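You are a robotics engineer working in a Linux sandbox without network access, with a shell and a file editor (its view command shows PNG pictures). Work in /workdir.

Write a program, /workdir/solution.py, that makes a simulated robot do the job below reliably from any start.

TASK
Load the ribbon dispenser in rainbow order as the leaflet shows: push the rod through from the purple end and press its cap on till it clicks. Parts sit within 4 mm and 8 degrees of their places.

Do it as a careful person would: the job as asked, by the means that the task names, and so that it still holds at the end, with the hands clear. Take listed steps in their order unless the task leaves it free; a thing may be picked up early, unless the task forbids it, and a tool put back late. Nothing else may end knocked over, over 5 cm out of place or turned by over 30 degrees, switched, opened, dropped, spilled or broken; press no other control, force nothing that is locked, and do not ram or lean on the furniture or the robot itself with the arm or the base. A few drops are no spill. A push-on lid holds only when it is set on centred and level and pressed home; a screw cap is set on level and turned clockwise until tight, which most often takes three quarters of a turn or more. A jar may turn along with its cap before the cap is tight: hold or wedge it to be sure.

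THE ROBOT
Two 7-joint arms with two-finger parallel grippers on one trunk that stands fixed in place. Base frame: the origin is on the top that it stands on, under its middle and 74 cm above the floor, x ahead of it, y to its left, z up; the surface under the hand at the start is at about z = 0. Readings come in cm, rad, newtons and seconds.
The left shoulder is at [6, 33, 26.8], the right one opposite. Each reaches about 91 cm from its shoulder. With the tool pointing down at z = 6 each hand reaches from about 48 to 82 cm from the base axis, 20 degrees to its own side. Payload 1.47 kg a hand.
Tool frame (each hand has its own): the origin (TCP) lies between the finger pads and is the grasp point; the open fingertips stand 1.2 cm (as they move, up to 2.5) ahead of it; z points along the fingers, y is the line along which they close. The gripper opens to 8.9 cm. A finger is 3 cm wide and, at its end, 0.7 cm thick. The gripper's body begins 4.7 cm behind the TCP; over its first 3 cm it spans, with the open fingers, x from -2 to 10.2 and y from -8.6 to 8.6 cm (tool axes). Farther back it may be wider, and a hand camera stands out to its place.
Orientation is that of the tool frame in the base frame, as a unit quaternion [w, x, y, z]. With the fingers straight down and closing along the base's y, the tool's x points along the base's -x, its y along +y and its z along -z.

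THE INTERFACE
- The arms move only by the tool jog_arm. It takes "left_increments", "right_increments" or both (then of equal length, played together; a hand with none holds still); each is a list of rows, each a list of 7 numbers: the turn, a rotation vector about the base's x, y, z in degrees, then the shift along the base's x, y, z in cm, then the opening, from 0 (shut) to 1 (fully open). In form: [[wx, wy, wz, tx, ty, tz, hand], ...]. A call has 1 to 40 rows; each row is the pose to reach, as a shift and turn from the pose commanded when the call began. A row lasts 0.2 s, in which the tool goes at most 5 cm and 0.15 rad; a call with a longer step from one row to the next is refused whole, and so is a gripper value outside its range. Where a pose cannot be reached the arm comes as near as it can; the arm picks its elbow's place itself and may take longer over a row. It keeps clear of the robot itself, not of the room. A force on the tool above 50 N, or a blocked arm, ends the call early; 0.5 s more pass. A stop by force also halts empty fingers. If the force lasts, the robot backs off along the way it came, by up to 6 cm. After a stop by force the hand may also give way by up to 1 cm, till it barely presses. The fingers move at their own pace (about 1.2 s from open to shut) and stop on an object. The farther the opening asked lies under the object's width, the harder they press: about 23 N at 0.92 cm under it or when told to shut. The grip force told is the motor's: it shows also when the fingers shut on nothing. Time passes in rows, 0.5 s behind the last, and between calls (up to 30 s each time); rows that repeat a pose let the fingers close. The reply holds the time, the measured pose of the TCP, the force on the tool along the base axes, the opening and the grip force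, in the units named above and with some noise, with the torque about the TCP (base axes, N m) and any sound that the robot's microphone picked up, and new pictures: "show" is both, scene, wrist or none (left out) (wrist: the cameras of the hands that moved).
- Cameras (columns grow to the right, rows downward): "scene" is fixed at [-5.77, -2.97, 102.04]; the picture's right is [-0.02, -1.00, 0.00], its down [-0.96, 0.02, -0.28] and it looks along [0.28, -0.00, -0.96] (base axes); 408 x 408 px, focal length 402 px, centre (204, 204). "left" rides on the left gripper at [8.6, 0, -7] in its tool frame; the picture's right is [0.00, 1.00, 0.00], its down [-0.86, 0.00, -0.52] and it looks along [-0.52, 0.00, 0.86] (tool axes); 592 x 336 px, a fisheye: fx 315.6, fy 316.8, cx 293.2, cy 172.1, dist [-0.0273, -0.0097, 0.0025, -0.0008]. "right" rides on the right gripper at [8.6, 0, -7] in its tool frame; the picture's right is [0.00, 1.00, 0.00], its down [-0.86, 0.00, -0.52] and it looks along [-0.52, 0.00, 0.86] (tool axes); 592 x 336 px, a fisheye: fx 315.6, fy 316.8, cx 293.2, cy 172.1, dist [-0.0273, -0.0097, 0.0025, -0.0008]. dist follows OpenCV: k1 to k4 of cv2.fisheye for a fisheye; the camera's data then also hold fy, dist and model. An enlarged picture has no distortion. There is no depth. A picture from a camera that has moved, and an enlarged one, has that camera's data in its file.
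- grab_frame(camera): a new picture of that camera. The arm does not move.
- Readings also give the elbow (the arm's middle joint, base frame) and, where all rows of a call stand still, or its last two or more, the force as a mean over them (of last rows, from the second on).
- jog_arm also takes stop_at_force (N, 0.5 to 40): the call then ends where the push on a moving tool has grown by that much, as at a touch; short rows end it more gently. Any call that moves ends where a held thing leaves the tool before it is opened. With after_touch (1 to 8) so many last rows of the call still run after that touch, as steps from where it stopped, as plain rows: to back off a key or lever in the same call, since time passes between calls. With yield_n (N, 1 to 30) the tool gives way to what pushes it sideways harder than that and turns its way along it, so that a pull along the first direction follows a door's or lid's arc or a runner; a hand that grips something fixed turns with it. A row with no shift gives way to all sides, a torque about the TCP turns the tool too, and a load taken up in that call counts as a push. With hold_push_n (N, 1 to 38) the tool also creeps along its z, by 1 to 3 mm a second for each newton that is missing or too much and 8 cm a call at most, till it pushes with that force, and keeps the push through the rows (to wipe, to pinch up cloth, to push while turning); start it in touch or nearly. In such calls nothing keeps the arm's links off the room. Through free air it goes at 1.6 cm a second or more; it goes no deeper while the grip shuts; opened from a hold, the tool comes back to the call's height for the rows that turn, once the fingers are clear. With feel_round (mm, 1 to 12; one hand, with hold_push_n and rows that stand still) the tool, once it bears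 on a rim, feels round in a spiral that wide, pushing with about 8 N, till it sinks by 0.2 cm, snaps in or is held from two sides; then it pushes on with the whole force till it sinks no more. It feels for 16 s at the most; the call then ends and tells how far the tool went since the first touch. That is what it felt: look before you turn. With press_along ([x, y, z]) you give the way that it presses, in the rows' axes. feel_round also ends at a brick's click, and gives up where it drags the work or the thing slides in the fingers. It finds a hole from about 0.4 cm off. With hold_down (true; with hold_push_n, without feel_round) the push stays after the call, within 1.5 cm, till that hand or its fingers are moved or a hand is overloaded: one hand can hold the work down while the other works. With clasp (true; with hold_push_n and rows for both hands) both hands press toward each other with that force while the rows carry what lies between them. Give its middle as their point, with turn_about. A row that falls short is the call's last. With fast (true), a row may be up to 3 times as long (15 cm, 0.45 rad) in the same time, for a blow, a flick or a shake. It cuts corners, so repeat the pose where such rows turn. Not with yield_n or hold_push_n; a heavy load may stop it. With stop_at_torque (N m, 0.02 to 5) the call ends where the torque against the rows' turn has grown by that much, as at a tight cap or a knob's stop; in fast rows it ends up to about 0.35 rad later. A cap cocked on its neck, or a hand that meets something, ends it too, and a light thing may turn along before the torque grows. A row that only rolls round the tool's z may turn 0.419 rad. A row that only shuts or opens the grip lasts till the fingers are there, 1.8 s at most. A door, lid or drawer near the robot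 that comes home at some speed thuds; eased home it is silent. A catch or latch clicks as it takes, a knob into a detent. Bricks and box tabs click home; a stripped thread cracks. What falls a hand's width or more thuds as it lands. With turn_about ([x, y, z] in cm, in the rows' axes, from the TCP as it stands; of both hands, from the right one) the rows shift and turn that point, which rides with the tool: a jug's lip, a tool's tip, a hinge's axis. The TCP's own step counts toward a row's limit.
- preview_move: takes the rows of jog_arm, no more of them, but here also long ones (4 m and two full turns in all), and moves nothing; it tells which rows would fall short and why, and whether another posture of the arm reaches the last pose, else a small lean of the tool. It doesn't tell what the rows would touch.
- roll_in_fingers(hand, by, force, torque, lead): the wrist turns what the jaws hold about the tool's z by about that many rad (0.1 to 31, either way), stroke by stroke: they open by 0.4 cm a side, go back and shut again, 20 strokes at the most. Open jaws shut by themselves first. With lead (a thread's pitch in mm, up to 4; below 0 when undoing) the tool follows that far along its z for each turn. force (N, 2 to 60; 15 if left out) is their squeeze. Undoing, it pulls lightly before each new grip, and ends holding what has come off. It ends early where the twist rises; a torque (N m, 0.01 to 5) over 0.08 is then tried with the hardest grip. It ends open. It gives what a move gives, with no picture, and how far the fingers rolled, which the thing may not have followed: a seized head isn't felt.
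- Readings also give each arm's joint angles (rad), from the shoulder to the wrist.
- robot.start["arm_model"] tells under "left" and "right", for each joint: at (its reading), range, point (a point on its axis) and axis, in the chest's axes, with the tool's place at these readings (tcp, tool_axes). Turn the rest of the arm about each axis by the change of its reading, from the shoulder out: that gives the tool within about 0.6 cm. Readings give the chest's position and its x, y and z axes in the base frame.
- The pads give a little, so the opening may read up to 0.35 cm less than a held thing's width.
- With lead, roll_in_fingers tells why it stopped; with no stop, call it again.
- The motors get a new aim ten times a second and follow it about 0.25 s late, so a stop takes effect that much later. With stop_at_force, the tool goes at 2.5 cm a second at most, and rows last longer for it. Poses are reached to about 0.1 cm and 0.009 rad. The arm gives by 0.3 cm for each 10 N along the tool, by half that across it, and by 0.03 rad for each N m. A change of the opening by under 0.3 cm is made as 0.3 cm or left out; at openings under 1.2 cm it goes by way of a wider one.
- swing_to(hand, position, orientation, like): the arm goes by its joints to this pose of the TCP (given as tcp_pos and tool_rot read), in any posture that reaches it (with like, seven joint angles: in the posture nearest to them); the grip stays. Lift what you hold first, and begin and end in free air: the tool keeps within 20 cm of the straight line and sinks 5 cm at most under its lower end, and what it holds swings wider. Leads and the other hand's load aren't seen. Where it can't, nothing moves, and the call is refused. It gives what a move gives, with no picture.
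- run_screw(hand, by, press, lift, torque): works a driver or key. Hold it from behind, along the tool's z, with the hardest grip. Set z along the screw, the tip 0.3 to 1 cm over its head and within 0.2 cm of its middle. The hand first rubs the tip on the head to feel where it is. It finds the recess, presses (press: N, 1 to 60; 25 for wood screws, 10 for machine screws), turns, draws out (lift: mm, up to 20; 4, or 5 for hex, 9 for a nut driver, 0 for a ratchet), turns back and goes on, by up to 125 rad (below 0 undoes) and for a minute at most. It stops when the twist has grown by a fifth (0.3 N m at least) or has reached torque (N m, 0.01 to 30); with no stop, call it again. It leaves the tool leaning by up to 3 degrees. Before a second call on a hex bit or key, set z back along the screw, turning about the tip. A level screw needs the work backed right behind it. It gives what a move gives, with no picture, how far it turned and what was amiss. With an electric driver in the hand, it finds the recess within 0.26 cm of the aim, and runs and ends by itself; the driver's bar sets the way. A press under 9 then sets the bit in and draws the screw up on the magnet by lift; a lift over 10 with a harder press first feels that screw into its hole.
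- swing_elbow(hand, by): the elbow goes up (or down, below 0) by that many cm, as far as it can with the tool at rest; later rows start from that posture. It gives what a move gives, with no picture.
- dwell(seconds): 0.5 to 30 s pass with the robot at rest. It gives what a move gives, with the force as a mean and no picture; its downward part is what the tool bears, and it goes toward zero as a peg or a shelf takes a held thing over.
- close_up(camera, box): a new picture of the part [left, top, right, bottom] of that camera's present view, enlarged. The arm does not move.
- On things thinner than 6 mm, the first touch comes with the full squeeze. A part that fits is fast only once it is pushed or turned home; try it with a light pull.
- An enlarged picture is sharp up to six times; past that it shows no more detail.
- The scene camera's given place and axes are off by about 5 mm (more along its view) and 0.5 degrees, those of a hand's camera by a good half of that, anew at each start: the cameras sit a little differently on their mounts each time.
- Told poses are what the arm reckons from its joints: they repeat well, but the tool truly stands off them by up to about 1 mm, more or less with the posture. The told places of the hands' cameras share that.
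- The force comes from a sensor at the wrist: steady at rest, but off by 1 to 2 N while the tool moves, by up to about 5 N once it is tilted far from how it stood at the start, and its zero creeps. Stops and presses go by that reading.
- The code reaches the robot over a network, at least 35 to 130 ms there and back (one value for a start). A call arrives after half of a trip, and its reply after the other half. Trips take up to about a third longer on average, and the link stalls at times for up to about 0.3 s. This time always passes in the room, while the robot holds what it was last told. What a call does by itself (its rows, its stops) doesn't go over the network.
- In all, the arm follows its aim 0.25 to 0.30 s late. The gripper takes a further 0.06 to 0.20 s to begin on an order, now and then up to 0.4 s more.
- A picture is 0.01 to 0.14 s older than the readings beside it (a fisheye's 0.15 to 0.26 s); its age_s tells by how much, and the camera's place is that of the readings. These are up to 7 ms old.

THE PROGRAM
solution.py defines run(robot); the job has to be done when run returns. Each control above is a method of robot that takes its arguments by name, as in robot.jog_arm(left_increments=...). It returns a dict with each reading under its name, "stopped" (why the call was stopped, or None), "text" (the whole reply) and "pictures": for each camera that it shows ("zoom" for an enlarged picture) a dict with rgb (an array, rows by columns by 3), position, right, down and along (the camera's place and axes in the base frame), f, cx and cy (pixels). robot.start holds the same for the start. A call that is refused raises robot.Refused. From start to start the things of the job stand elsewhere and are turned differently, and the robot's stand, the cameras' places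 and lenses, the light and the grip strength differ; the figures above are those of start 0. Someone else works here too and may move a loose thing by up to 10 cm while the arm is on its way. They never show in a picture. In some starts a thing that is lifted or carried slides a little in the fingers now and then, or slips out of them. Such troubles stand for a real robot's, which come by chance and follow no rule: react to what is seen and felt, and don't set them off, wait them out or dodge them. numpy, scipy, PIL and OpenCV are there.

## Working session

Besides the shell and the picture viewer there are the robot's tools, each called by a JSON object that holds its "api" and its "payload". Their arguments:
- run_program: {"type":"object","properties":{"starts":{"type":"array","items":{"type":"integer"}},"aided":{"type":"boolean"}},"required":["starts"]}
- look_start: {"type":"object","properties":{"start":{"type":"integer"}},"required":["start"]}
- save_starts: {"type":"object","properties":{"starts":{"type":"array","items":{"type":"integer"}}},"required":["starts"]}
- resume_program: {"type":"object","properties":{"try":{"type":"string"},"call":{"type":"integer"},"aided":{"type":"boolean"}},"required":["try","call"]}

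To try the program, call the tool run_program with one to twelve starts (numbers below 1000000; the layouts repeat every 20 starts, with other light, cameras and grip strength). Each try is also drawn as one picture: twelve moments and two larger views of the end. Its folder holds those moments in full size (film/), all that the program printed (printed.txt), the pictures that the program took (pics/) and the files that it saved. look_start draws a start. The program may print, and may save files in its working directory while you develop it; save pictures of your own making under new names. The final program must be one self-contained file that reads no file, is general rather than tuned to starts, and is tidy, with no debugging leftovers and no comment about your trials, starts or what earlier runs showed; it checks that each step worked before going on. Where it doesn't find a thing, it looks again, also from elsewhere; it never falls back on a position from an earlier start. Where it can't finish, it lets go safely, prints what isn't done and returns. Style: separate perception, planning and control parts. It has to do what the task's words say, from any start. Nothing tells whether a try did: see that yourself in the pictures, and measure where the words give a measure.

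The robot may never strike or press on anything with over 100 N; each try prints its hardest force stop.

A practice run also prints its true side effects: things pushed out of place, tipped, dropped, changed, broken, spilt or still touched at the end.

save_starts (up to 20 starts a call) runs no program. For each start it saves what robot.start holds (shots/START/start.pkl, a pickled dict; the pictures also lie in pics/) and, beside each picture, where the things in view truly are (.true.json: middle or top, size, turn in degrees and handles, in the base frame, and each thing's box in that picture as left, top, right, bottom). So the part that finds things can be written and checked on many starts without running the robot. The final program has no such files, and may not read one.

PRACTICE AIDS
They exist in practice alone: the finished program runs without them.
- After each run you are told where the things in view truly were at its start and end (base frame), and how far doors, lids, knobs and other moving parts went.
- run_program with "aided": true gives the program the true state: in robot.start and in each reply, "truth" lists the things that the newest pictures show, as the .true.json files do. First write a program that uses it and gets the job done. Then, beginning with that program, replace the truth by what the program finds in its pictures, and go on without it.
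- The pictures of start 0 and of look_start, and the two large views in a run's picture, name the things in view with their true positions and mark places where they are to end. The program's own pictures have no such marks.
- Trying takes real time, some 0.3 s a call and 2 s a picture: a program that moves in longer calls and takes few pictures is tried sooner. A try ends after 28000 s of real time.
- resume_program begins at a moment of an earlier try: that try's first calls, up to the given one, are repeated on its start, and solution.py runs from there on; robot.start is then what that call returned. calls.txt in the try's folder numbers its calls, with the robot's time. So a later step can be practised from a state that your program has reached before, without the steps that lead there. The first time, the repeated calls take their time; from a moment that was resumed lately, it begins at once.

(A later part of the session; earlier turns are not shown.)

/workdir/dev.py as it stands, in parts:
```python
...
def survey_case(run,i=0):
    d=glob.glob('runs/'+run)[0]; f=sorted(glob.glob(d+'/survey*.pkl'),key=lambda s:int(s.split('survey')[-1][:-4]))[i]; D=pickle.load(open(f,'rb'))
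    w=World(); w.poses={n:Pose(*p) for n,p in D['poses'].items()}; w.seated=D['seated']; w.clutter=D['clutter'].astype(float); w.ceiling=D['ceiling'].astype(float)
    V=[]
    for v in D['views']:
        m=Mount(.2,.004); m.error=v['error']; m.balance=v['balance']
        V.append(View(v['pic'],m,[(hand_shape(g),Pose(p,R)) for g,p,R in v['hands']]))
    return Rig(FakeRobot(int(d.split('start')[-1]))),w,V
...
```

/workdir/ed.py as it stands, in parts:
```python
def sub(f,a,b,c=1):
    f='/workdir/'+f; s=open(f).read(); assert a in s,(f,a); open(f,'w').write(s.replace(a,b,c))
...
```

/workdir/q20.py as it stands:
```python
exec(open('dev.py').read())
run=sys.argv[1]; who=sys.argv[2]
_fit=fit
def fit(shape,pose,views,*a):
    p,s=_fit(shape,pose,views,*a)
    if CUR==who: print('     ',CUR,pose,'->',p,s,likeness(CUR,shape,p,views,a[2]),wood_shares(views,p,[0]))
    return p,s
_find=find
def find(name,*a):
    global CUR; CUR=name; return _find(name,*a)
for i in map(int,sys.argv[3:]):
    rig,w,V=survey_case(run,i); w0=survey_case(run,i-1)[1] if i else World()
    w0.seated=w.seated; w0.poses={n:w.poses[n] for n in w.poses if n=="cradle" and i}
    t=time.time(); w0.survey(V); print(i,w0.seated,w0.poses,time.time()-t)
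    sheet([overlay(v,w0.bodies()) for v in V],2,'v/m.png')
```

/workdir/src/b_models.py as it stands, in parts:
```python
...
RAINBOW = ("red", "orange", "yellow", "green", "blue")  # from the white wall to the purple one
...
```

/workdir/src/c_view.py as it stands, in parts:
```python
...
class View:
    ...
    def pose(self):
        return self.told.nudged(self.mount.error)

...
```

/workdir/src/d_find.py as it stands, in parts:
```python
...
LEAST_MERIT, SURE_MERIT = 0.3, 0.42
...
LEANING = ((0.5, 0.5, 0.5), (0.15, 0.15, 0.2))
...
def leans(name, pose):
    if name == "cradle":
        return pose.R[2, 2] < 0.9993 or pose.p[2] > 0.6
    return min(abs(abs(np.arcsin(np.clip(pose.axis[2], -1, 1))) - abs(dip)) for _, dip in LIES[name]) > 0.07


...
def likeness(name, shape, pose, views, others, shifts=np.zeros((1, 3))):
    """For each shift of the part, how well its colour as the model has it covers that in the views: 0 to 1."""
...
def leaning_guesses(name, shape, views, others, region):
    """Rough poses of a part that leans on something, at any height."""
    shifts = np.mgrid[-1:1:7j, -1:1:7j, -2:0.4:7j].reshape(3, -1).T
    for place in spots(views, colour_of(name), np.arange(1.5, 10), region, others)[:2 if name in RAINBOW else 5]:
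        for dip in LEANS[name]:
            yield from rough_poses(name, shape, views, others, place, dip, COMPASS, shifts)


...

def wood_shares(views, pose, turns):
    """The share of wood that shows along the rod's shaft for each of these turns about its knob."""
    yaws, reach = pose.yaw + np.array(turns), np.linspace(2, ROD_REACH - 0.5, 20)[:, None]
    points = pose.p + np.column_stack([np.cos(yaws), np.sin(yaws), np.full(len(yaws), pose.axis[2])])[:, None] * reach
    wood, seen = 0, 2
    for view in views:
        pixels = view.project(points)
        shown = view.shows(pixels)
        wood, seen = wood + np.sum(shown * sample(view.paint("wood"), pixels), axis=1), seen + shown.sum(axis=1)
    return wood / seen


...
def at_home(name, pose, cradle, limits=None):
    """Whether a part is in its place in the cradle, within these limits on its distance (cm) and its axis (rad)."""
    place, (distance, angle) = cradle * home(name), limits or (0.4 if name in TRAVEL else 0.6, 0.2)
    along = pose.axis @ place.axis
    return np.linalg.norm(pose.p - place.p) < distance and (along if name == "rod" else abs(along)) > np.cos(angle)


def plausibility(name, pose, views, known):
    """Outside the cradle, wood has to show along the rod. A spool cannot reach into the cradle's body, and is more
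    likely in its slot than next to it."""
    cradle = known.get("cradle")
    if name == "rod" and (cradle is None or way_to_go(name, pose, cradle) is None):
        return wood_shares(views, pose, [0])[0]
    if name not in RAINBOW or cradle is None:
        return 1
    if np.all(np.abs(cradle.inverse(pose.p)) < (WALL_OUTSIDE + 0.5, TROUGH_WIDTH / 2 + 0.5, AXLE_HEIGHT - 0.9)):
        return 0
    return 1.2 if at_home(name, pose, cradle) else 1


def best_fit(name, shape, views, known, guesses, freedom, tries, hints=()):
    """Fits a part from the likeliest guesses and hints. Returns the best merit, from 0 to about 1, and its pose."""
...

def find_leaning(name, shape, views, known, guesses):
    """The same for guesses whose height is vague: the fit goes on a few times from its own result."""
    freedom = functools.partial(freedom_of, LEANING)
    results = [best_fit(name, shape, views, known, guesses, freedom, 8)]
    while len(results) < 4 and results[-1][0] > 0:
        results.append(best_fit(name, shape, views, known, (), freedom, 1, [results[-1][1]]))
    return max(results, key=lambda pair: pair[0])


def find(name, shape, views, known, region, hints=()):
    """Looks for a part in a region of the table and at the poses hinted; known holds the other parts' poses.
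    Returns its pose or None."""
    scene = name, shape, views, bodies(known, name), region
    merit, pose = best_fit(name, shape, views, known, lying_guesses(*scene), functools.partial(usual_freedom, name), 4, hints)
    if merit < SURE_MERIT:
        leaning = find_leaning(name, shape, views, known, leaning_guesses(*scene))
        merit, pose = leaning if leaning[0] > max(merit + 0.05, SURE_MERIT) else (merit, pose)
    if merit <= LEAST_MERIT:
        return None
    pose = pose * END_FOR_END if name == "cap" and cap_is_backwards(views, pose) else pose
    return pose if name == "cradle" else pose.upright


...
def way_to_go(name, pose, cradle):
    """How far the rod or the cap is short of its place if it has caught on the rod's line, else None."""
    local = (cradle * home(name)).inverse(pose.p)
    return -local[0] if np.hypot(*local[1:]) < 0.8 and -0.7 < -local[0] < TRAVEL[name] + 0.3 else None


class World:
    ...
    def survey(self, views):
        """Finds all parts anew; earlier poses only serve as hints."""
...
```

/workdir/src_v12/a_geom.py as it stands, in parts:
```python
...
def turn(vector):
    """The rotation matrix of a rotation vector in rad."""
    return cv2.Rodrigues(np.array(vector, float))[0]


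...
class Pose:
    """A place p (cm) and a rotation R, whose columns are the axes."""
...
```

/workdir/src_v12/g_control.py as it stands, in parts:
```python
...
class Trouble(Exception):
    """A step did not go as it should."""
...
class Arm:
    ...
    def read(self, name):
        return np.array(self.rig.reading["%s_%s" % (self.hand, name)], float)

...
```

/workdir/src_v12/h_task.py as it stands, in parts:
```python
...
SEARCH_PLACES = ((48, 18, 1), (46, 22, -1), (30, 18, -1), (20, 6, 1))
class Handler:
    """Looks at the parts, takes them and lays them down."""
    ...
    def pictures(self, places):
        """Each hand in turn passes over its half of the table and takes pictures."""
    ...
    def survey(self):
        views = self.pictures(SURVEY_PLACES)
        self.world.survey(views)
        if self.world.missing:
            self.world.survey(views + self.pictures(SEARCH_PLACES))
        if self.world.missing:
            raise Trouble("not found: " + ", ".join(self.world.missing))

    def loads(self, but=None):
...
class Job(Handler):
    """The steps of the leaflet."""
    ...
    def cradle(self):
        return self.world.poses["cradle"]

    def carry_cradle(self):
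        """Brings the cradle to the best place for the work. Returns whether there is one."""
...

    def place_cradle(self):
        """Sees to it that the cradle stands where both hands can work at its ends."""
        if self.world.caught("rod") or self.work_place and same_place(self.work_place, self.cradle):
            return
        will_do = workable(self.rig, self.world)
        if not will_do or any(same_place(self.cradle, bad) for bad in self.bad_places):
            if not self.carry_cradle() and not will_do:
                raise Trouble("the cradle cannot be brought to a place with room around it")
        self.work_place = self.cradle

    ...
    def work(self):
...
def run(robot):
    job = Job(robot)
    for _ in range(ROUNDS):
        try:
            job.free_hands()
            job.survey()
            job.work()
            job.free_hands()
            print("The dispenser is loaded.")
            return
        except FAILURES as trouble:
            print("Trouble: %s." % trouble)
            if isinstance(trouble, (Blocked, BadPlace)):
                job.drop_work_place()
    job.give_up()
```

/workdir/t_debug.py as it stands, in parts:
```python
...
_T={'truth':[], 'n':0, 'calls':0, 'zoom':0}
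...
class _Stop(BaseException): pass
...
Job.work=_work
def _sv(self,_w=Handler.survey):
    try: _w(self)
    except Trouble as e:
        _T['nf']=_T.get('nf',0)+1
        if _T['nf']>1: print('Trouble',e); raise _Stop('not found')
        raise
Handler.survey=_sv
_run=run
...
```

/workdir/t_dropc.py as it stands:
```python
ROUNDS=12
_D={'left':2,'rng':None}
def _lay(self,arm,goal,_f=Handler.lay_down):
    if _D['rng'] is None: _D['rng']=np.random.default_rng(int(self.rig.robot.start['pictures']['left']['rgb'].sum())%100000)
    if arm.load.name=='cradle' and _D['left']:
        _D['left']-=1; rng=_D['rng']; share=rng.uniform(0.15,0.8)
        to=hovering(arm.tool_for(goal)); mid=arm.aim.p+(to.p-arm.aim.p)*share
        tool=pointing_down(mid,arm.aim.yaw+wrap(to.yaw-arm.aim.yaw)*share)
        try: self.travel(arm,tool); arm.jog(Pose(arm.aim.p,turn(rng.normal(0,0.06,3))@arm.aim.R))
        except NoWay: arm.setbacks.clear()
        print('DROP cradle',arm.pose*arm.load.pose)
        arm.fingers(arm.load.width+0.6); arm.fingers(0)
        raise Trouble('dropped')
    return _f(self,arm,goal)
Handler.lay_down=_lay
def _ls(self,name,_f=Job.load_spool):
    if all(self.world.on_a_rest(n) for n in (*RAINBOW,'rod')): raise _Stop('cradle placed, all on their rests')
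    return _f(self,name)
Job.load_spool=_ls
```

```bash
cd /workdir && cat src/a_geom.py | sed -n 1,75p && cat > q26.py <<'E'
exec(open('dev.py').read())
def propped(pose):
    """The cradle with one end or one side raised."""
    level = Pose.level(pose.p * [1, 1, 0], pose.yaw)
    return [level * Pose(Z * 1.1, turn(axis * angle)) for axis in (X, Y) for angle in (0.15, -0.15)]
for a in sys.argv[1:]:
    run,i=a.split(':'); rig,w,V=survey_case(run,int(i))
    shape=w.shape('cradle'); pose=w.poses['cradle']; t=time.time()
    m0,p0=best_fit('cradle',shape,V,{},(),functools.partial(usual_freedom,'cradle'),4,[pose]); t0=time.time()-t
    m1,p1=find_leaning('cradle',shape,V,{},[(likeness('cradle',shape,p,V,[])[0],p) for p in propped(pose)])
    print(a,'%.2f'%m0,p0,'| %.2f'%m1,p1,'roll %.1f'%np.degrees(np.arcsin(p1.R[2,1])),'%.1f %.1f'%(t0,time.time()-t-t0),flush=True)
E
python3 q26.py 048_start400:{0,1,2,3} 048_start416:{0,1,2,3} 048_start419:{0,1,2}
```

```text
# ---------------------------------------------------------------- geometry

X, Y, Z = np.eye(3)
CROSS = np.cross(np.eye(3)[:, None], np.eye(3))  # the cross product as a tensor


def unit(v):
    return v / np.linalg.norm(v, axis=-1, keepdims=True)


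def turn(vector):
    """The rotation matrix of a rotation vector in rad."""
    return cv2.Rodrigues(np.array(vector, float))[0]


def turn_vector(rotation):
    return Rotation.from_matrix(rotation).as_rotvec()


def wrap(angle):
    return (angle + np.pi) % (2 * np.pi) - np.pi


class Pose:
    """A place p (cm) and a rotation R, whose columns are the axes."""

    def __init__(self, p=(0, 0, 0), R=np.eye(3)):
        self.p, self.R = np.array(p, float), np.array(R, float)

    @staticmethod
    def level(p, yaw):
        return Pose(p, turn(Z * yaw))

    def __mul__(self, other):
        return Pose(self(other.p), self.R @ other.R)

    def __call__(self, points):
        return np.asarray(points, float) @ self.R.T + self.p

    def __repr__(self):
        return "[%.2f %.2f %.2f] heading %.1f slope %.1f" % (
            *self.p, np.degrees(self.yaw), np.degrees(np.arcsin(np.clip(self.axis[2], -1, 1))))

    @property
    def inverse(self):
        return Pose(-self.R.T @ self.p, self.R.T)

    @property
    def axis(self):
        return self.R[:, 0]

    @property
    def yaw(self):
        return np.arctan2(self.R[1, 0], self.R[0, 0])

    @property
    def on_end(self):
        return abs(self.axis[2]) > 0.9

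    @property
    def upright(self):
        """Rolled about its x so that its z points up as far as it can."""
        return self if self.on_end else self * Pose(R=turn(X * np.arctan2(-self.R[2, 1], self.R[2, 2])))

    def shifted(self, by):
        return Pose(self.p + by, self.R)

    def nudged(self, change):
        """Shifted by change[:3] and turned by change[3:], both in its own axes."""
        return self * Pose(change[:3], turn(change[3:]))

    def apart(self, other):
        """The distance (cm) and the angle (rad) to another pose."""
        return np.linalg.norm(self.p - other.p), np.linalg.norm(turn_vector(self.R.T @ other.R))

048_start400:0 0.72 [12.09 -6.52 0.11] heading 71.9 slope 0.1 | 0.71 [12.05 -6.50 0.13] heading 71.8 slope 0.0 roll 0.6 0.6 2.1
048_start400:1 0.54 [24.60 -3.52 0.08] heading 80.2 slope -0.1 | 0.66 [24.51 -4.38 1.36] heading 79.5 slope -10.0 roll -1.1 0.9 4.7
048_start400:2 0.54 [24.57 -3.52 0.11] heading 79.9 slope -0.2 | 0.66 [24.38 -4.38 1.39] heading 79.6 slope -10.1 roll -0.4 0.8 4.2
048_start400:3 0.55 [24.60 -3.53 0.10] heading 80.0 slope -0.2 | 0.65 [24.39 -4.40 1.44] heading 79.7 slope -10.5 roll -0.6 0.8 4.2
048_start416:0 0.71 [12.70 -9.51 -0.23] heading -69.3 slope -0.2 | 0.71 [12.65 -9.50 -0.26] heading -69.3 slope -0.3 roll -0.6 0.4 1.7
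048_start416:1 0.44 [22.16 -13.73 0.22] heading -22.1 slope 0.2 | 0.64 [22.54 -14.13 0.57] heading -20.6 slope 5.5 roll 1.7 0.6 2.3
048_start416:2 0.47 [22.12 -13.82 0.32] heading -21.6 slope 0.3 | 0.64 [22.51 -14.10 0.56] heading -20.8 slope 5.5 roll 1.8 0.7 2.2
048_start416:3 0.48 [22.16 -13.83 0.46] heading -21.7 slope 0.4 | 0.63 [22.53 -14.08 0.60] heading -20.8 slope 5.4 roll 2.2 0.6 2.2
048_start419:0 0.75 [12.95 8.66 -0.00] heading 3.4 slope 0.0 | 0.75 [12.95 8.66 0.00] heading 3.4 slope -0.0 roll 0.0 0.6 2.9
048_start419:1 0.61 [25.07 -15.46 2.05] heading 72.1 slope 15.7 | 0.61 [25.07 -15.48 2.05] heading 72.0 slope 15.5 roll -0.8 0.7 2.1
048_start419:2 0.38 [31.95 -0.70 0.11] heading 81.9 slope -0.0 | 0.79 [29.65 -0.17 1.83] heading 81.7 slope -0.5 roll 30.0 0.8 4.5
```

```bash
cd /workdir && cat src/f_plan.py; ./pr.sh 048_start419 | tail -50 | cut -c1-200
```

```text
# ---------------------------------------------------------------- planning: room, grips and routes

HOVER = 12.5  # height of the TCP at which a hand and its load pass over the parts
LEAST_ROOM, ROUTE_ROOM = 0.4, 1.2  # cm around the hand, at a part and on its way
SPARE = 0.025  # rad left in each joint at the work place
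MIDDLE = np.array([32.0, 0, 0])
WALLS = (GRID[..., 0] > 63) | (GRID[..., 1] > 48)  # where the surveyed table ends, the room may end too
WIDTHS = {"cradle": TROUGH_WIDTH, "rod": 2 * KNOB_RADIUS, "cap": 2 * KNOB_RADIUS,
          **dict.fromkeys(RAINBOW, 2 * SPOOL_RADIUS)}
KNOB_OVERHANG = 0.65  # fingers stand this far off the middle of a knob, so that they stay clear of the wall
Grip = collections.namedtuple("Grip", "tool width cost")  # the tool's pose in the part's frame
Transfer = collections.namedtuple("Transfer", "arm pose grip goal")


def roof(solid, pose):
    """The height of a solid's top over the cells of the grid."""
    corners, heights = pose(solid.corners), np.zeros(GRID.shape[:2])
    inside, normals = footprint(corners), solid.planes[:, :3] @ pose.R.T
    upward = normals[:, 2] > 0.4
    tops = ((pose.p - GRID[inside]) @ normals[upward].T - solid.planes[upward, 3]) / normals[upward, 2]
    heights[inside] = tops.min(axis=1, initial=corners[:, 2].max())
    return heights


class Space:
    """The room above the table without some of the parts, as the distance from any point to the nearest thing.
    The outlines of unknown things are drawn wide; around a part being taken, some cells may be shaved off them."""

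    def __init__(self, world, without=(), taking=None, shave=0):
        heights = np.where(WALLS, 30, world.clutter)
        if shave:
            heights = np.where(around(taking, world.poses[taking]) < 5, ndimage.minimum_filter(heights, 2 * shave + 1), heights)
        if world.on_a_rest(taking):  # a rest leaves its own part free to be taken
            heights = np.where(around(taking, world.poses[taking]) < 4, 0, heights)
        for x, y, radius, height in FIXTURES:
            heights = np.maximum(heights, height * (np.linalg.norm(GRID - [x, y, 0], axis=-1) < radius))
        for name, pose in world.poses.items():
            for solid in world.shape(name).solids if name not in (*without, taking) else ():
                heights = np.maximum(heights, roof(solid, pose))
        free = heights[..., None] <= np.arange(0, 30, CELL)
        self.distance = (ndimage.distance_transform_edt(free).astype(np.float32) - 0.5) * CELL

    def room(self, points):
        """The least distance of the points, which lie along the last axis but one."""
        places = np.moveaxis(cells(points), -1, 0)
        return ndimage.map_coordinates(self.distance, places, order=1, mode="nearest").min(axis=-1)


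def crowding(room):
    """The cost of having little room."""
    return np.where(room < LEAST_ROOM, np.inf, 1 / np.clip(room, LEAST_ROOM, 4))


def finite(options):
    """Of things that come with their costs, those that can be done, the cheapest first."""
    return sorted((option for option in options if np.isfinite(option[0])), key=lambda option: option[0])


def opening_for(width):
    return round(width + 1.6, 1)


def hand_points(grip):
    """The open hand around a part, and the fingers' ends as they close on it, in the part's frame."""
    closed = hand_shape(grip.width).points
    return grip.tool(np.r_[hand_shape(opening_for(grip.width)).points, closed[closed[:, 2] > 1]])


def cost_of_hand(grip, pose, space, allowance=0.0):
    """The crowding of the open hand around a part at a pose; it has to be clear of the table and not too flat."""
    points, steepness = pose(hand_points(grip)), -(pose * grip.tool).R[2, 2]
    if points[:, 2].min() < 0.1 or steepness < 0.55:
        return np.inf
    return crowding(space.room(points) + allowance) + np.arccos(min(steepness, 1))


def cost_of_leaving(grip, goal, space):
    """To let go, a hand opens less than to take."""
    return cost_of_hand(grip, goal, space, 0.3)


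def grip_across(along, level, width, camera_bearing, pitch=0.0, cost=0.0):
    """A grip from above across a part's axis, with the fingers' ends down to this level of the part's frame."""
    tool = Pose(R=turn(Y * pitch)) * pointing_down([0, 0, 0], camera_bearing)
    tips = np.array([along, 0, level + FINGER_HALF * abs(np.sin(pitch))])
    return Grip(tool.shifted(tips - tool.R[:, 2] * fingertip(width)), width, cost)


def working_grips(name, seated=()):
    """The grips with which a part can be put into its place."""
    if name == "cradle":
        return [grip_across(along, 1.5, TROUGH_WIDTH, bearing, pitch, abs(along) / 4)
                for along in (0, 2, -2, 4, -4) for bearing in (0, np.pi) for pitch in (0, 0.26, -0.26)
                if abs(along + 8 * pitch) < 4.5]
    if name in RAINBOW:
        slot = RAINBOW.index(name)
        along = (0.8 * np.sign(2 - slot) if slot in (0, 4) else
                 0.5 * ((RAINBOW[slot - 1] in seated) - (RAINBOW[slot + 1] in seated)))
        level = -1.0 if along else -0.8
        return [grip_across(along, level, WIDTHS[name], bearing) for bearing in (0, np.pi)]
    return [grip_across(-KNOB_OVERHANG, -0.75, WIDTHS[name], np.pi)]


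def still_fit(load, seated):
    """Whether a held part sits near enough to its working grip to be put into its place."""
    finger = Z * (fingertip(load.width) - np.array([[0], [2.5]]))
    off = load.pose.inverse(finger) - working_grips(load.name, seated)[0].tool(finger)
    return np.abs(off[:, 0]).max() < 0.25 and -0.85 < off[0, 2] < 0.4


def lowest_fingertips(name, seated):
    """How far down the fingers can follow a spool: to the trough, or to the rims of its two neighbours."""
    slot = RAINBOW.index(name)
    return 4.9 if slot not in (0, 4) and {RAINBOW[slot - 1], RAINBOW[slot + 1]} <= set(seated) else 2.9


def any_grips(name):
    """The grips with which a part can at least be moved, or tipped over if it stands on end."""
    slants = list(itertools.product((0, np.pi), np.radians(np.arange(-30, 31, 5))))
    if name == "rod":
        return [grip_across(0, -0.75, WIDTHS[name], *slant) for slant in slants] + [
            grip_across(along, -0.35, 2 * SHAFT_RADIUS, *slant, abs(along - 6) / 4)
            for along in (5.5, 7.5, 9.5, 11.5) for slant in slants]
    radius, half, levels = (KNOB_RADIUS, KNOB_HALF, [-0.95]) if name == "cap" else (SPOOL_RADIUS, SPOOL_HALF, [-1.5, 0.9])
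    grips = [grip_across(0, levels[0], 2 * radius, *slant) for slant in slants]
    by_the_faces = [grip_across(0, level, 2 * half, *slant, max(level, 0)) for level in levels for slant in slants]
    grips += [grip._replace(tool=Pose.level([0, 0, 0], np.pi / 2) * grip.tool) for grip in by_the_faces]
    for pitch, side, bearing in itertools.product(np.radians([35, 45, 55, 70, 90]), (1, -1), (0, np.pi)):
        along = FINGER_HALF * np.cos(pitch) - half + 0.25
        depth = min(2 * FINGER_HALF * np.sin(pitch), radius - 0.25) if pitch < 1 else FINGER_HALF + 0.5 * np.cos(pitch)
        grips.append(grip_across(side * along, -depth, 2 * radius, bearing, side * pitch))
    return grips


def alike_poses(name, pose):
    """The poses that a part may be taken to have, as it is alike all round or end for end."""
    pose = pose.shifted(Z * max(0, -pose(SHAPES[name].corners)[:, 2].min()))
    ends = [pose, pose * END_FOR_END] if name in RAINBOW and not pose.on_end else [pose]
    if name in ("cradle", "rod") or not (pose.on_end or leans(name, pose)):
        return ends
    return [end * Pose(R=turn(X * roll)) for end in ends for roll in np.arange(8) * np.pi / 4]


def hovering(tool):
    return Pose([*tool.p[:2], max(tool.p[2], HOVER)], tool.R)


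def more_in_the_open(tool):
    """A little higher and nearer to the middle."""
    inward = MIDDLE - tool.p * [1, 1, 0]
    return tool.shifted(inward * 5 / max(np.linalg.norm(inward), 5) + Z * 2 * (tool.p[2] < 25))


def reaches(arm, tool, other_tool=None, spare=0.0):
    """Whether an arm can come down to a pose from above, with the other one parked or at other_tool."""
    if arm.barred_from(tool) or other_tool is not None and arm.other.barred_from(other_tool):
        return False
    other = arm.other.kinematics.parked_joints if other_tool is None else arm.other.kinematics.posture(other_tool, spare)
    postures = (arm.kinematics.posture(pose, spare) for pose in (tool, hovering(tool)))
    gap = 2 if other_tool is None else 4.5
    return other is not None and all(q is not None and arms_apart(arm, q, other) > gap for q in postures)


def can_put(arm, grips, goal, space):
    return any(np.isfinite(cost_of_leaving(grip, goal, space)) and reaches(arm, goal * grip.tool) for grip in grips)


def plan_transfer(arms, poses, grips, goals, space, goal_space):
    """The handiest way to bring a part, which may be taken to have any of these poses, to one of the goals, which
    come with their costs; or None."""
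    options, can_reach = [], functools.cache(lambda arm, pose, grip: reaches(arm, pose * grip.tool))
    for grip in grips:
        takes = finite((grip.cost + cost_of_hand(grip, pose, space), pose) for pose in poses)
        puts = finite((cost + cost_of_leaving(grip, goal, goal_space), goal) for cost, goal in goals if takes)
        options += [(taking + leaving + 0.05 * abs(wrap(goal.yaw - pose.yaw)) - 0.01 * arm.side * pose.p[1],
                     Transfer(arm, pose, grip, goal)) for taking, pose in takes for leaving, goal in puts for arm in arms]
    return next((t for _, t in finite(options) if can_reach(t.arm, t.pose, t.grip) and can_reach(t.arm, t.goal, t.grip)), None)


def plan_removal(rig, world, name, grips, goals):
    """The same with either hand, which may come ever closer to the things that hem the part in."""
    poses, space = alike_poses(name, world.poses[name]), Space(world, taking=name)
    transfers = (plan_transfer(rig.arms, poses, grips, goals, Space(world, (), name, shave), space) for shave in range(4))
    return next(filter(None, transfers), None)


def thinned(points):
    return points[np.unique((points / 1.5).round(), axis=0, return_index=True)[1]]


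def roomy_poses(needs, lie, side, step=2):
    """Poses on the table that point roughly to the left (side 1) or right (side -1), with their costs, the best
    first. needs pairs spaces with the points that want room in them."""
    poses = []
    for yaw in side * np.radians(np.arange(30, 151, 7.5 * step)):
        turned, places = Pose.level([0, 0, 0], yaw) * lie, np.mgrid[14:51:step, -30:31:step, 0:1].reshape(3, -1).T
        for stride, (space, points) in itertools.product((37, 7), needs):  # a few of the points rule out most places
            places = places[space.room(turned(points[::stride]) + places[:, None]) >= LEAST_ROOM]
        for place in places:
            cost = sum(crowding(space.room(turned(points) + place)) for space, points in needs)
            poses.append((cost + 0.3 * abs(np.cos(yaw)) + 0.02 * np.linalg.norm((place - MIDDLE) * [2, 1, 0]),
                          turned.shifted(place)))
    return finite(poses)


# In the cradle's frame: where rod and cap set out from, and from where the other hand looks at the rod's tip.
STARTS = {"rod": home("rod") * Pose([-(ROD_REACH - KNOB_HALF + 1.5), 0, 0]), "cap": home("cap") * Pose([-3, 0, 0])}
LOOKOUTS = [pointing_down([4, side * 7, HOVER + 2.5], np.pi - side * 0.2) for side in (1, -1)]
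# Fingers that back the white wall while the rod goes in, back the knob while the cap goes on, or push the cap.
BEHIND_WALL = Grip(pointing_down([-WALL_OUTSIDE - FINGER_HALF - 0.1, 0, 2.6 + fingertip(3)], np.pi), 3.0, 0)
BEHIND_KNOB = Grip(pointing_down([WALL_OUTSIDE + 2 * KNOB_HALF + FINGER_HALF, 0, 3.3 + fingertip(0)], 0), 0.0, 0)
BEHIND_CAP = Grip(END_FOR_END * BEHIND_KNOB.tool, 0.0, 0)


def crew(rig, cradle):
    """Which arm puts in the rod and which one the cap."""
    return {"rod": rig.right, "cap": rig.left} if cradle.axis[1] < 0 else {"rod": rig.left, "cap": rig.right}


def work_needs(world):
    """The room that loading takes around the cradle, now and once the spools and the rod have left their rests."""
    rod, cap = (hand_points(working_grips(name)[0]) for name in ("rod", "cap"))
    middle = [np.mgrid[-8.5:8.5:12j, -5:5:8j, 0:1].reshape(3, -1).T]
    ends = [STARTS["cap"](cap), home("cap")(cap), hand_points(BEHIND_WALL), hand_points(BEHIND_KNOB)]
    if not set(RAINBOW) <= set(world.seated):
        middle += [thinned(home(name)(hand_points(grip))) for name in RAINBOW[::4] for grip in working_grips(name)]
    if "rod" not in world.seated:
        ends += [STARTS["rod"](np.r_[rod, KNOB.corners] + X * depth) for depth in np.arange(0, ROD_REACH + 1, 1.5)]
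    return [(Space(world, ["cradle"]), np.concatenate(middle)),
            (Space(world, ["cradle", "rod", *RAINBOW]), thinned(np.concatenate(ends)))]


def both_reach(rig, world, cradle):
    """Whether the two arms can work together at the cradle's ends."""
    rod, cap = (working_grips(name)[0].tool for name in ("rod", "cap"))
    rod_arm, cap_arm = crew(rig, cradle).values()
    needs = [(cap_arm, STARTS["cap"] * cap), (rod_arm, home("rod") * rod, STARTS["cap"] * cap),
             (rod_arm, home("rod") * rod, home("cap") * cap), (rod_arm, BEHIND_KNOB.tool, BEHIND_CAP.tool)]
    if "rod" not in world.seated:
        needs = [(rod_arm, STARTS["rod"] * rod, *other) for other in (LOOKOUTS[:1], LOOKOUTS[1:], ())] + needs
    return (abs(cradle.axis[1]) > 0.4
            and all(reaches(arm, *(cradle * tool for tool in tools), spare=SPARE) for arm, *tools in needs)
            and ("rod" in world.seated or rod_arm.kinematics.posture(
                hovering(cradle * STARTS["rod"] * rod), SPARE, cradle * home("rod") * rod) is not None))


def same_place(pose, other):
    return np.all(np.less(pose.apart(other), (2.5, 0.15)))


def workable(rig, world):
    cradle = world.poses["cradle"]
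    return (not leans("cradle", cradle) and both_reach(rig, world, cradle)
            and all(space.room(cradle(points)) > LEAST_ROOM for space, points in work_needs(world)))


def work_places(rig, world, step=2):
    """Poses with their costs at which the cradle can be loaded, if possible with rod and cap taken as they lie."""
    needs, places = work_needs(world), []
    takes = {name: (world.poses[name], working_grips(name)[0], Space(world, ["cradle"], name))
             for name in ("rod", "cap") if name in world.poses}
    for side in (-1, 1):
        arms = crew(rig, Pose.level([0, 0, 0], side * np.pi / 2))
        regrips = sum(not plan_transfer([arms[name]], [pose], [grip], [(0, pose)], space, space)
                      for name, (pose, grip, space) in takes.items())
        options = (option for option in roomy_poses(needs, Pose(), side, step) if both_reach(rig, world, option[1]))
        for cost, cradle in itertools.islice(options, 30):
            gaps = [np.linalg.norm(np.maximum(np.abs(cradle.inverse(pose.p)[:2]) - (7.25, 3), 0))
                    for pose, _, _ in takes.values()]
            places.append((cost + 0.5 * regrips + sum(max(0, 7 - gap) for gap in gaps), cradle))
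    return places if len(places) > 8 or step == 1 else work_places(rig, world, 1)


def free_places(world, name, arm):
    """Poses with their costs at which a part can be laid down so that this arm can take it for its place; a part
    that cannot be tipped over where it is may also be stood on end there."""
    height, dip = LIES[name][name != "cap"]
    grip = working_grips(name, world.seated)[0]
    points = thinned(np.r_[SHAPES[name].points * [1, 1.5, 1], hand_points(grip)])
    options = roomy_poses([(Space(world, [name]), points)], Pose(Z * height, turn(Y * dip)), -arm.side)
    places = list(itertools.islice((option for option in options if reaches(arm, option[1] * grip.tool)), 60))
    height_on_end, dip = LIES[name][-1]
    return places + [(cost + 4, place * Pose(Z * (height_on_end - height), turn(Y * end * dip)))
                     for cost, place in places if name != "rod" for end in (1, -1)]


def place_for_load(arm, world):
    """The best free place for the part that an arm holds, or None."""
    name, grip, space = arm.load.name, Grip(arm.load.pose.inverse, arm.load.width, 0), Space(world)
    goals = work_places(arm.rig, world) if name == "cradle" else free_places(world, name, arm)
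    options = finite((cost + cost_of_leaving(grip, goal, space), goal) for cost, goal in goals)
    return next((goal for _, goal in options if reaches(arm, goal * grip.tool)), None)


def plan_route(arm, goal, space, onward):
    """Poses with their joint angles through which an arm can swing to a goal clear of everything; or None. The way
    may be tight only close to an end that is tight itself."""
    kinematics, points = arm.kinematics, np.concatenate([pose(thinned(shape.points)) for shape, pose in arm.bodies()])
    start, end = arm.joints, kinematics.posture(goal, onward=onward)
    if end is None:
        return None

    def sweep(postures):
        swept = np.array([kinematics.chain(joints)[0](points) for joints in postures])
        gaps = [arms_apart(arm, joints, arm.other.joints) for joints in postures]
        return swept, np.min([space.room(swept), swept[..., 2].min(axis=1) - 2, gaps], axis=0)

    def is_free(one, other):
        swept, room = sweep(np.linspace(one, other, 6 + int(np.abs(other - one).max() / 0.12)))
        from_ends = np.linalg.norm(swept[:, None] - ends, axis=3).mean(axis=2)
        return np.all(room > np.min(room_at_ends - 0.3 + 0.1 * from_ends, axis=1, initial=ROUTE_ROOM))

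    ends, room_at_ends = sweep([start, end])
    between, heading = (arm.aim.p + goal.p) / 2, kinematics.chain((start + end) / 2)[0].yaw
    detours = [pointing_down([*(between + pull * (MIDDLE - between))[:2], between[2] + rise], heading)
               for rise in (0, 5, 11) for pull in (0, 0.5, 1)]
    for stops in [[]] + [[pose] for pose in detours]:
        route = [(pose, kinematics.posture(pose)) for pose in stops] + [(goal, end)]
        legs = [start] + [joints for _, joints in route]
        if all(joints is not None for joints in legs) and all(map(is_free, legs, legs[1:])):
            return route
    return None
#32 cpu42 place_cradle 
#32 cpu56 approach cradle left c0.0 -> [28.00 -26.00 0.00] h 90.0 s 0.0
  fit000 #36 cradle [12.95 8.66 -0.02] h 3.3 s -0.1 moved [-0.   -0.   -0.02] sup [0.49] err [-0.05 -0.04 -0.02] 0.3
  fit001 #36 cradle [12.95 8.66 -0.02] h 3.3 s -0.1 moved [-0.   -0.   -0.02] sup [0.49] err [-0.05 -0.04 -0.02] 0.3
  fit002 #36 cradle [12.95 8.66 -0.02] h 3.3 s -0.1 moved [-0.5  -0.   -0.02] sup [0.49] err [-0.05 -0.04 -0.02] 0.3
  fit003 #36 cradle [12.30 8.62 0.00] h 3.3 s -0.1 moved [-0.15  0.    0.  ] sup [0.08] err [-0.7  -0.04  0.  ] 0.3
  fit004 #36 cradle [12.95 8.66 -0.02] h 3.3 s -0.1 moved [-0.   -0.6  -0.02] sup [0.49] err [-0.05 -0.04 -0.02] 0.3
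  fit005 #36 cradle [12.99 8.16 -0.01] h 3.3 s -0.0 moved [ 0.01  0.1  -0.01] sup [0.23] err [-0.04 -0.54 -0.01] 0.3
  fit006 #38 cradle [12.94 8.64 -0.02] h 3.3 s -0.1 moved [-0.01 -0.02 -0.02] sup [0.59] err [-0.06 -0.06 -0.02] 0.3
  fit007 #38 cradle [12.94 8.64 -0.02] h 3.3 s -0.1 moved [-0.01 -0.02 -0.02] sup [0.58] err [-0.06 -0.06 -0.02] 0.3
  fit008 #38 cradle [13.42 8.67 -0.01] h 3.3 s -0.0 moved [-0.03 -0.02 -0.01] sup [0.09] err [ 0.42 -0.06 -0.01] 0.3
  fit009 #38 cradle [12.58 8.62 -0.00] h 3.2 s -0.0 moved [ 0.12 -0.02 -0.  ] sup [0.1] err [-0.43 -0.06 -0.  ] 0.2
  fit010 #38 cradle [12.94 9.14 -0.00] h 3.2 s 0.0 moved [ 0.02 -0.11 -0.  ] sup [0.25] err [-0.04  0.45 -0.  ] 0.2
  fit011 #38 cradle [13.01 7.99 -0.00] h 3.3 s 0.0 moved [ 0.02 -0.07 -0.  ] sup [0.23] err [-0.04 -0.71 -0.  ] 0.3
   #40 t91 left p[13.47  8.65  3.92] f[0.2 0.  0.1] gap 7.60  
  fit012 #44 cradle [12.96 8.61 8.63] h 3.3 s -0.3 moved [-0.02  0.    0.01] sup [0.74] err [-0.03  0.01  0.03] 0.3
DROP cradle [24.60 -16.84 8.47] h 72.6 s 12.3
Trouble: dropped.
#50 cpu61 put_back left
#76 cpu66 survey 6
  seated ('rod',) missing []
#76 cpu122 place_cradle 
#76 cpu129 approach cradle right c0.0 -> [34.00 22.00 0.00] h 90.0 s 0.0
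  fit013 #80 cradle [25.10 -15.23 1.99] h 72.1 s 15.7 moved [ 0.22  0.03 -0.12] sup [0.71] err [ 0.13 -0.01 -0.05] 0.1
  fit014 #82 cradle [25.12 -15.21 1.98] h 72.1 s 15.8 moved [ 0.02 -0.01 -0.02] sup [0.68] err [ 0.15 -0.02 -0.07] 0.1
  fit015 #82 cradle [25.12 -15.21 1.98] h 72.1 s 15.8 moved [ 0.02 -0.01 -0.02] sup [0.68] err [ 0.15 -0.02 -0.07] 0.1
  fit016 #82 cradle [25.18 -15.02 2.05] h 72.0 s 14.4 moved [-0.27 -0.01 -0.01] sup [0.12] err [ 0.43 -0.02 -0.05] 0.0
  fit017 #82 cradle [25.02 -15.51 1.90] h 72.1 s 16.8 moved [ 0.19 -0.01 -0.01] sup [0.11] err [-0.24 -0.02 -0.06] 0.1
  fit018 #82 cradle [24.67 -14.85 2.26] h 72.3 s 16.8 moved [ 0.3  -0.08  0.2 ] sup [0.29] err [0.38 0.53 0.13] 0.3
  fit019 #82 cradle [25.72 -15.15 2.32] h 72.0 s 16.9 moved [0.35 0.03 0.24] sup [0.31] err [ 0.42 -0.58  0.18] 0.0
   #84 t188 right p[ 24.93 -15.7    5.95] f[0.1 0.1 0.1] gap 7.60  
  fit020 #88 cradle [25.05 -15.26 8.58] h 72.2 s 15.5 moved [-0.02  0.01  0.03] sup [0.58] err [ 0.18  0.05 -0.08] 0.2
  fit021 #88 cradle [25.05 -15.26 8.57] h 72.2 s 15.5 moved [-0.02  0.01  0.03] sup [0.58] err [ 0.18  0.05 -0.09] 0.2
  fit022 #88 cradle [25.05 -15.26 8.57] h 72.2 s 15.5 moved [0.14 0.01 0.61] sup [0.58] err [ 0.18  0.05 -0.09] 0.2
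  fit023 #88 cradle [25.05 -15.26 8.58] h 72.2 s 15.5 moved [-0.18  0.01 -0.54] sup [0.58] err [ 0.18  0.05 -0.08] 0.2
  fit024 #88 cradle [25.23 -14.71 8.64] h 72.2 s 16.4 moved [-0.02  0.01  0.09] sup [0.09] err [ 0.71  0.05 -0.18] 0.2
  fit025 #88 cradle [24.93 -15.66 8.36] h 72.3 s 16.4 moved [ 0.1   0.   -0.22] sup [0.09] err [-0.32  0.05 -0.17] 0.3
DROP cradle [29.15 0.46 8.56] h 80.9 s 12.5
Trouble: dropped.
#93 cpu132 put_back right
#119 cpu138 survey 6
  seated () missing ['rod']
#149 cpu256 survey 14
  seated () missing ['rod']
Trouble: not found: rod.
#173 cpu401 survey 6
  seated () missing ['rod']
#203 cpu460 survey 14
  seated () missing ['rod']
Trouble not found: rod
```

```bash
cd /workdir && python3 - <<'E' > v/cases.txt
import glob
for d in sorted(glob.glob('runs/0[34]*_start*')):
    n=len(glob.glob(d+'/survey*.pkl'))
    for i in range(n): print('%s:%d'%(d[5:],i))
E
wc -l v/cases.txt; cut -c1-3 v/cases.txt | uniq -c
sed -i "s/    shape=w.shape('cradle'); pose=w.poses\['cradle'\]/    if 'cradle' not in w.poses: continue\n    shape=w.shape('cradle'); pose=w.poses['cradle']/" q26.py
grep -E '^04' v/cases.txt > v/cases4.txt; wc -l v/cases4.txt
(OMP_NUM_THREADS=1 timeout 560 python3 q26.py $(awk 'NR%2==0' v/cases4.txt) > v/o1.txt 2>&1 &  OMP_NUM_THREADS=1 timeout 560 python3 q26.py $(awk 'NR%2==1' v/cases4.txt) > v/o2.txt 2>&1; wait)
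cat v/o1.txt v/o2.txt | wc -l; cat v/o1.txt v/o2.txt | awk '{d=$11-$2; if (d>0.02) print d, $0}' | sort -rn | head -50
```

```text
270 v/cases.txt
     59 031
      1 032
      1 033
      1 034
      2 035
     26 036
     18 038
     14 042
     26 043
     42 044
     47 047
     33 048
162 v/cases4.txt
147
0.2 048_start416:1 0.44 [22.16 -13.73 0.22] heading -22.1 slope 0.2 | 0.64 [22.54 -14.13 0.57] heading -20.6 slope 5.5 roll 1.7 0.6 2.2
0.15 048_start416:3 0.48 [22.16 -13.83 0.46] heading -21.7 slope 0.4 | 0.63 [22.53 -14.08 0.60] heading -20.8 slope 5.4 roll 2.2 0.6 2.2
0.12 048_start400:4 0.54 [24.62 -3.57 0.10] heading 79.9 slope -0.3 | 0.66 [24.30 -4.44 1.49] heading 79.8 slope -10.8 roll 0.2 1.5 6.4
0.12 048_start400:2 0.54 [24.57 -3.52 0.11] heading 79.9 slope -0.2 | 0.66 [24.38 -4.38 1.39] heading 79.6 slope -10.1 roll -0.4 0.8 4.2
0.12 048_start400:1 0.54 [24.60 -3.52 0.08] heading 80.2 slope -0.1 | 0.66 [24.51 -4.38 1.36] heading 79.5 slope -10.0 roll -1.1 0.8 4.1
0.1 048_start400:3 0.55 [24.60 -3.53 0.10] heading 80.0 slope -0.2 | 0.65 [24.39 -4.40 1.44] heading 79.7 slope -10.5 roll -0.6 0.8 4.2
0.08 042_start116:0 0.65 [12.99 -9.60 -0.17] heading -69.4 slope 0.0 | 0.73 [13.05 -9.62 -0.12] heading -69.5 slope 0.1 roll 0.2 0.6 1.8
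0.04 048_start404:1 0.69 [37.52 20.41 0.05] heading -98.9 slope -0.1 | 0.73 [37.51 20.42 0.06] heading -98.9 slope -0.2 roll -0.2 0.6 2.5
0.03 048_start411:3 0.61 [33.55 -12.18 0.08] heading -19.1 slope -0.1 | 0.64 [33.56 -12.16 0.11] heading -19.0 slope -0.1 roll 0.1 0.7 3.3
0.03 047_start266:6 0.63 [30.02 -20.51 -0.14] heading 90.3 slope 0.1 | 0.66 [30.03 -20.50 -0.14] heading 90.3 slope 0.1 roll -0.2 1.6 8.2
0.03 047_start266:5 0.63 [30.04 -20.53 -0.14] heading 90.3 slope 0.0 | 0.66 [30.08 -20.53 -0.13] heading 90.3 slope 0.0 roll -0.7 1.8 10.5
0.03 047_start266:4 0.63 [30.02 -20.53 -0.14] heading 90.3 slope 0.0 | 0.66 [30.06 -20.52 -0.14] heading 90.2 slope 0.0 roll -0.6 1.7 9.1
0.03 043_start201:0 0.68 [34.57 -12.52 -0.08] heading -1.3 slope 0.1 | 0.71 [34.61 -12.52 -0.09] heading -1.3 slope 0.5 roll 0.0 0.7 3.7
0.03 042_start114:0 0.72 [27.29 -5.51 -0.07] heading -96.2 slope -0.2 | 0.75 [27.25 -5.51 -0.04] heading -96.2 slope -0.2 roll -0.6 0.8 3.1
0.02 048_start411:5 0.60 [33.54 -12.32 -0.04] heading -19.1 slope -0.0 | 0.62 [33.60 -12.13 0.20] heading -18.9 slope 0.1 roll 0.4 0.7 3.3
0.02 044_start243:0 0.61 [36.96 -25.40 -0.02] heading -141.2 slope -0.3 | 0.63 [36.94 -25.33 -0.03] heading -141.5 slope -0.7 roll -0.6 0.4 1.3
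```

```bash
cd /workdir && cp -r src src_v13a && python3 - <<'E'
from ed import *
sub('src/d_find.py','''def wood_shares(views, pose, turns):''','''def propped(cradle):
    """Other guesses for the cradle, which looks much the same with an end or a side up on something."""
    level = Pose.level(cradle.p * [1, 1, 0], cradle.yaw)
    return [level * Pose(1.1 * Z, turn(0.15 * axis)) for axis in (X, -X, Y, -Y)]


def wood_shares(views, pose, turns):''')
sub('src/d_find.py','''def find_leaning(name, shape, views, known, guesses):
    """The same for guesses whose height is vague: the fit goes on a few times from its own result."""
    freedom = functools.partial(freedom_of, LEANING)
    results = [best_fit(name, shape, views, known, guesses, freedom, 8)]
    while len(results) < 4 and results[-1][0] > 0:
        results.append(best_fit(name, shape, views, known, (), freedom, 1, [results[-1][1]]))
    return max(results, key=lambda pair: pair[0])
''','''def leaning_fit(name, shape, views, known, guesses, hints, rival):
    """The same for a part that leans on something, where the fit goes on a few times from its own result. The
    rival's merit and pose stand unless they are clearly beaten."""
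    freedom = functools.partial(freedom_of, LEANING)
    results = [best_fit(name, shape, views, known, guesses, freedom, 8, hints)]
    while len(results) < 4 and results[-1][0] > 0:
        results.append(best_fit(name, shape, views, known, (), freedom, 1, [results[-1][1]]))
    best = max(results, key=lambda pair: pair[0])
    return best if best[0] > max(rival[0] + 0.05, SURE_MERIT) else rival
''')
sub('src/d_find.py','''    if merit < SURE_MERIT:
        leaning = find_leaning(name, shape, views, known, leaning_guesses(*scene))
        merit, pose = leaning if leaning[0] > max(merit + 0.05, SURE_MERIT) else (merit, pose)
''','''    if name == "cradle" and merit > 0:
        merit, pose = leaning_fit(name, shape, views, known, (), propped(pose), (merit, pose))
    if merit < SURE_MERIT:
        merit, pose = leaning_fit(name, shape, views, known, leaning_guesses(*scene), (), (merit, pose))
''')
sub('src/h_task.py','''            self.world.survey(views + self.pictures(SEARCH_PLACES))
        if self.world.missing:
            raise Trouble("not found: " + ", ".join(self.world.missing))
''','''            self.world.survey(views + self.pictures(SEARCH_PLACES))
''')
sub('src/h_task.py','''    def place_cradle(self):
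''','''    def take_stock(self):
        """Finds all parts. A cradle that lies on something may hide one, and is carried off it first."""
        self.survey()
        if "cradle" in self.world.poses and leans("cradle", self.cradle) and self.carry_cradle():
            self.survey()
        if self.world.missing:
            raise Trouble("not found: " + ", ".join(self.world.missing))

    def place_cradle(self):
''')
sub('src/h_task.py','''            job.survey()
            job.work()''','''            job.take_stock()
            job.work()''')
sub('t_debug.py','''def _sv(self,_w=Handler.survey):''','''def _sv(self,_w=Job.take_stock):''')
sub('t_debug.py','''        if _T['nf']>1: print('Trouble',e); raise _Stop('not found')
        raise
Handler.survey=_sv''','''        if _T['nf']>2 and 'not found' in str(e): print('Trouble',e); raise _Stop('not found')
        raise
Job.take_stock=_sv''')
E
grep -n "find_leaning" -r src *.py | grep -v "^src_"; (python3 q20.py 048_start419 rod 1 2 2>&1 | cut -c1-400 | tail -24 & python3 q20.py 048_start400 none 1 2>&1 | cut -c1-300; python3 q20.py 048_start416 none 1 2>&1 | cut -c1-300; wait)
```

```text
q26.py:11:    m1,p1=find_leaning('cradle',shape,V,{},[(likeness('cradle',shape,p,V,[])[0],p) for p in propped(pose)])
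solution.py:731:def find_leaning(name, shape, views, known, guesses):
solution.py:746:        leaning = find_leaning(name, shape, views, known, leaning_guesses(*scene))
1 () {'cradle': [24.51 -4.38 1.36] heading 79.5 slope -10.0, 'red': [40.76 -21.32 4.26] heading 123.7 slope 0.3, 'orange': [32.32 -8.25 4.22] heading 123.9 slope -0.5, 'yellow': [43.51 -25.72 4.08] heading 123.8 slope 0.3, 'green': [35.15 -12.59 4.27] heading 123.1 slope 0.2, 'blue': [37.97 -16.96 4
1 () {'cradle': [22.54 -14.13 0.57] heading -20.6 slope 5.5, 'red': [42.55 1.73 4.03] heading 107.4 slope 0.1, 'orange': [37.90 16.62 3.97] heading 107.7 slope 0.3, 'yellow': [44.15 -3.22 3.88] heading 107.5 slope -1.7, 'green': [39.46 11.66 4.01] heading 107.9 slope -0.1, 'blue': [41.02 6.62 4.00] 
      rod [27.21 -8.69 8.40] heading -107.9 slope -15.7 -> [27.09 -8.78 8.38] heading -113.1 slope -14.2 [0.224 0.552 0.042 0.   ] [0.506] [0.]
      rod [27.50 -7.78 8.67] heading -107.9 slope -15.7 -> [27.29 -8.56 8.49] heading -110.7 slope -18.1 [0.284 0.365 0.034 0.    0.   ] [0.418] [0.]
1 ('rod',) {'cradle': [25.07 -15.46 2.05] heading 72.1 slope 15.7, 'red': [43.10 -11.92 4.25] heading 104.6 slope -0.4, 'orange': [39.19 3.15 4.23] heading 104.7 slope -0.3, 'yellow': [44.41 -16.93 4.19] heading 104.6 slope 0.0, 'green': [40.48 -1.87 4.24] heading 105.0 slope -0.3, 'blue': [41.79 -6.92 4.24] heading 105.0 slope -1.0, 'cap': [22.83 19.94 1.19] heading -66.7 slope 0.0} 33.8146307468
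      rod [32.97 8.02 5.40] heading -98.3 slope 0.4 -> [32.69 7.13 5.32] heading -98.4 slope 0.8 [0.542 0.113 0.    0.192 0.152 0.022] [0.536] [0.]
2 () {'cradle': [29.65 -0.16 1.83] heading 81.7 slope -0.4, 'red': [43.11 -11.93 4.25] heading 105.2 slope 0.2, 'orange': [39.19 3.16 4.24] heading 104.8 slope -0.5, 'yellow': [44.44 -16.92 4.18] heading 105.1 slope 0.1, 'green': [40.49 -1.86 4.25] heading 105.2 slope -0.3, 'blue': [41.81 -6.91 4.23] heading 104.9 slope -0.9, 'cap': [22.83 19.96 1.22] heading -66.3 slope 0.1} 45.71254086494446
```

```bash
cd /workdir && python3 - <<'E'
from ed import *
sub('src/d_find.py','''    """Outside the cradle, wood has to show along the rod. A spool cannot reach into the cradle's body, and is more
    likely in its slot than next to it."""
    cradle = known.get("cradle")
    if name == "rod" and (cradle is None or way_to_go(name, pose, cradle) is None):
''','''    """Wood has to show along the rod unless spools in the cradle hide it. A spool cannot reach into the cradle's
    body, and is more likely in its slot than next to it."""
    cradle = known.get("cradle")
    loaded = cradle is not None and any(at_home(spool, known[spool], cradle) for spool in RAINBOW if spool in known)
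    if name == "rod" and (not loaded or way_to_go(name, pose, cradle) is None):
''')
E
python3 q20.py 048_start419 rod 1 2>&1 | cut -c1-500 | tail -24; ./mk.sh t_debug.py t_dropc.py
```

```text
1 () {'cradle': [25.07 -15.46 2.05] heading 72.1 slope 15.7, 'red': [43.10 -11.92 4.25] heading 104.6 slope -0.4, 'orange': [39.19 3.15 4.23] heading 104.7 slope -0.3, 'yellow': [44.41 -16.93 4.19] heading 104.6 slope 0.0, 'green': [40.48 -1.87 4.24] heading 105.0 slope -0.3, 'blue': [41.79 -6.92 4.24] heading 105.0 slope -1.0, 'cap': [22.83 19.94 1.19] heading -66.7 slope 0.0} 31.398350477218628
```

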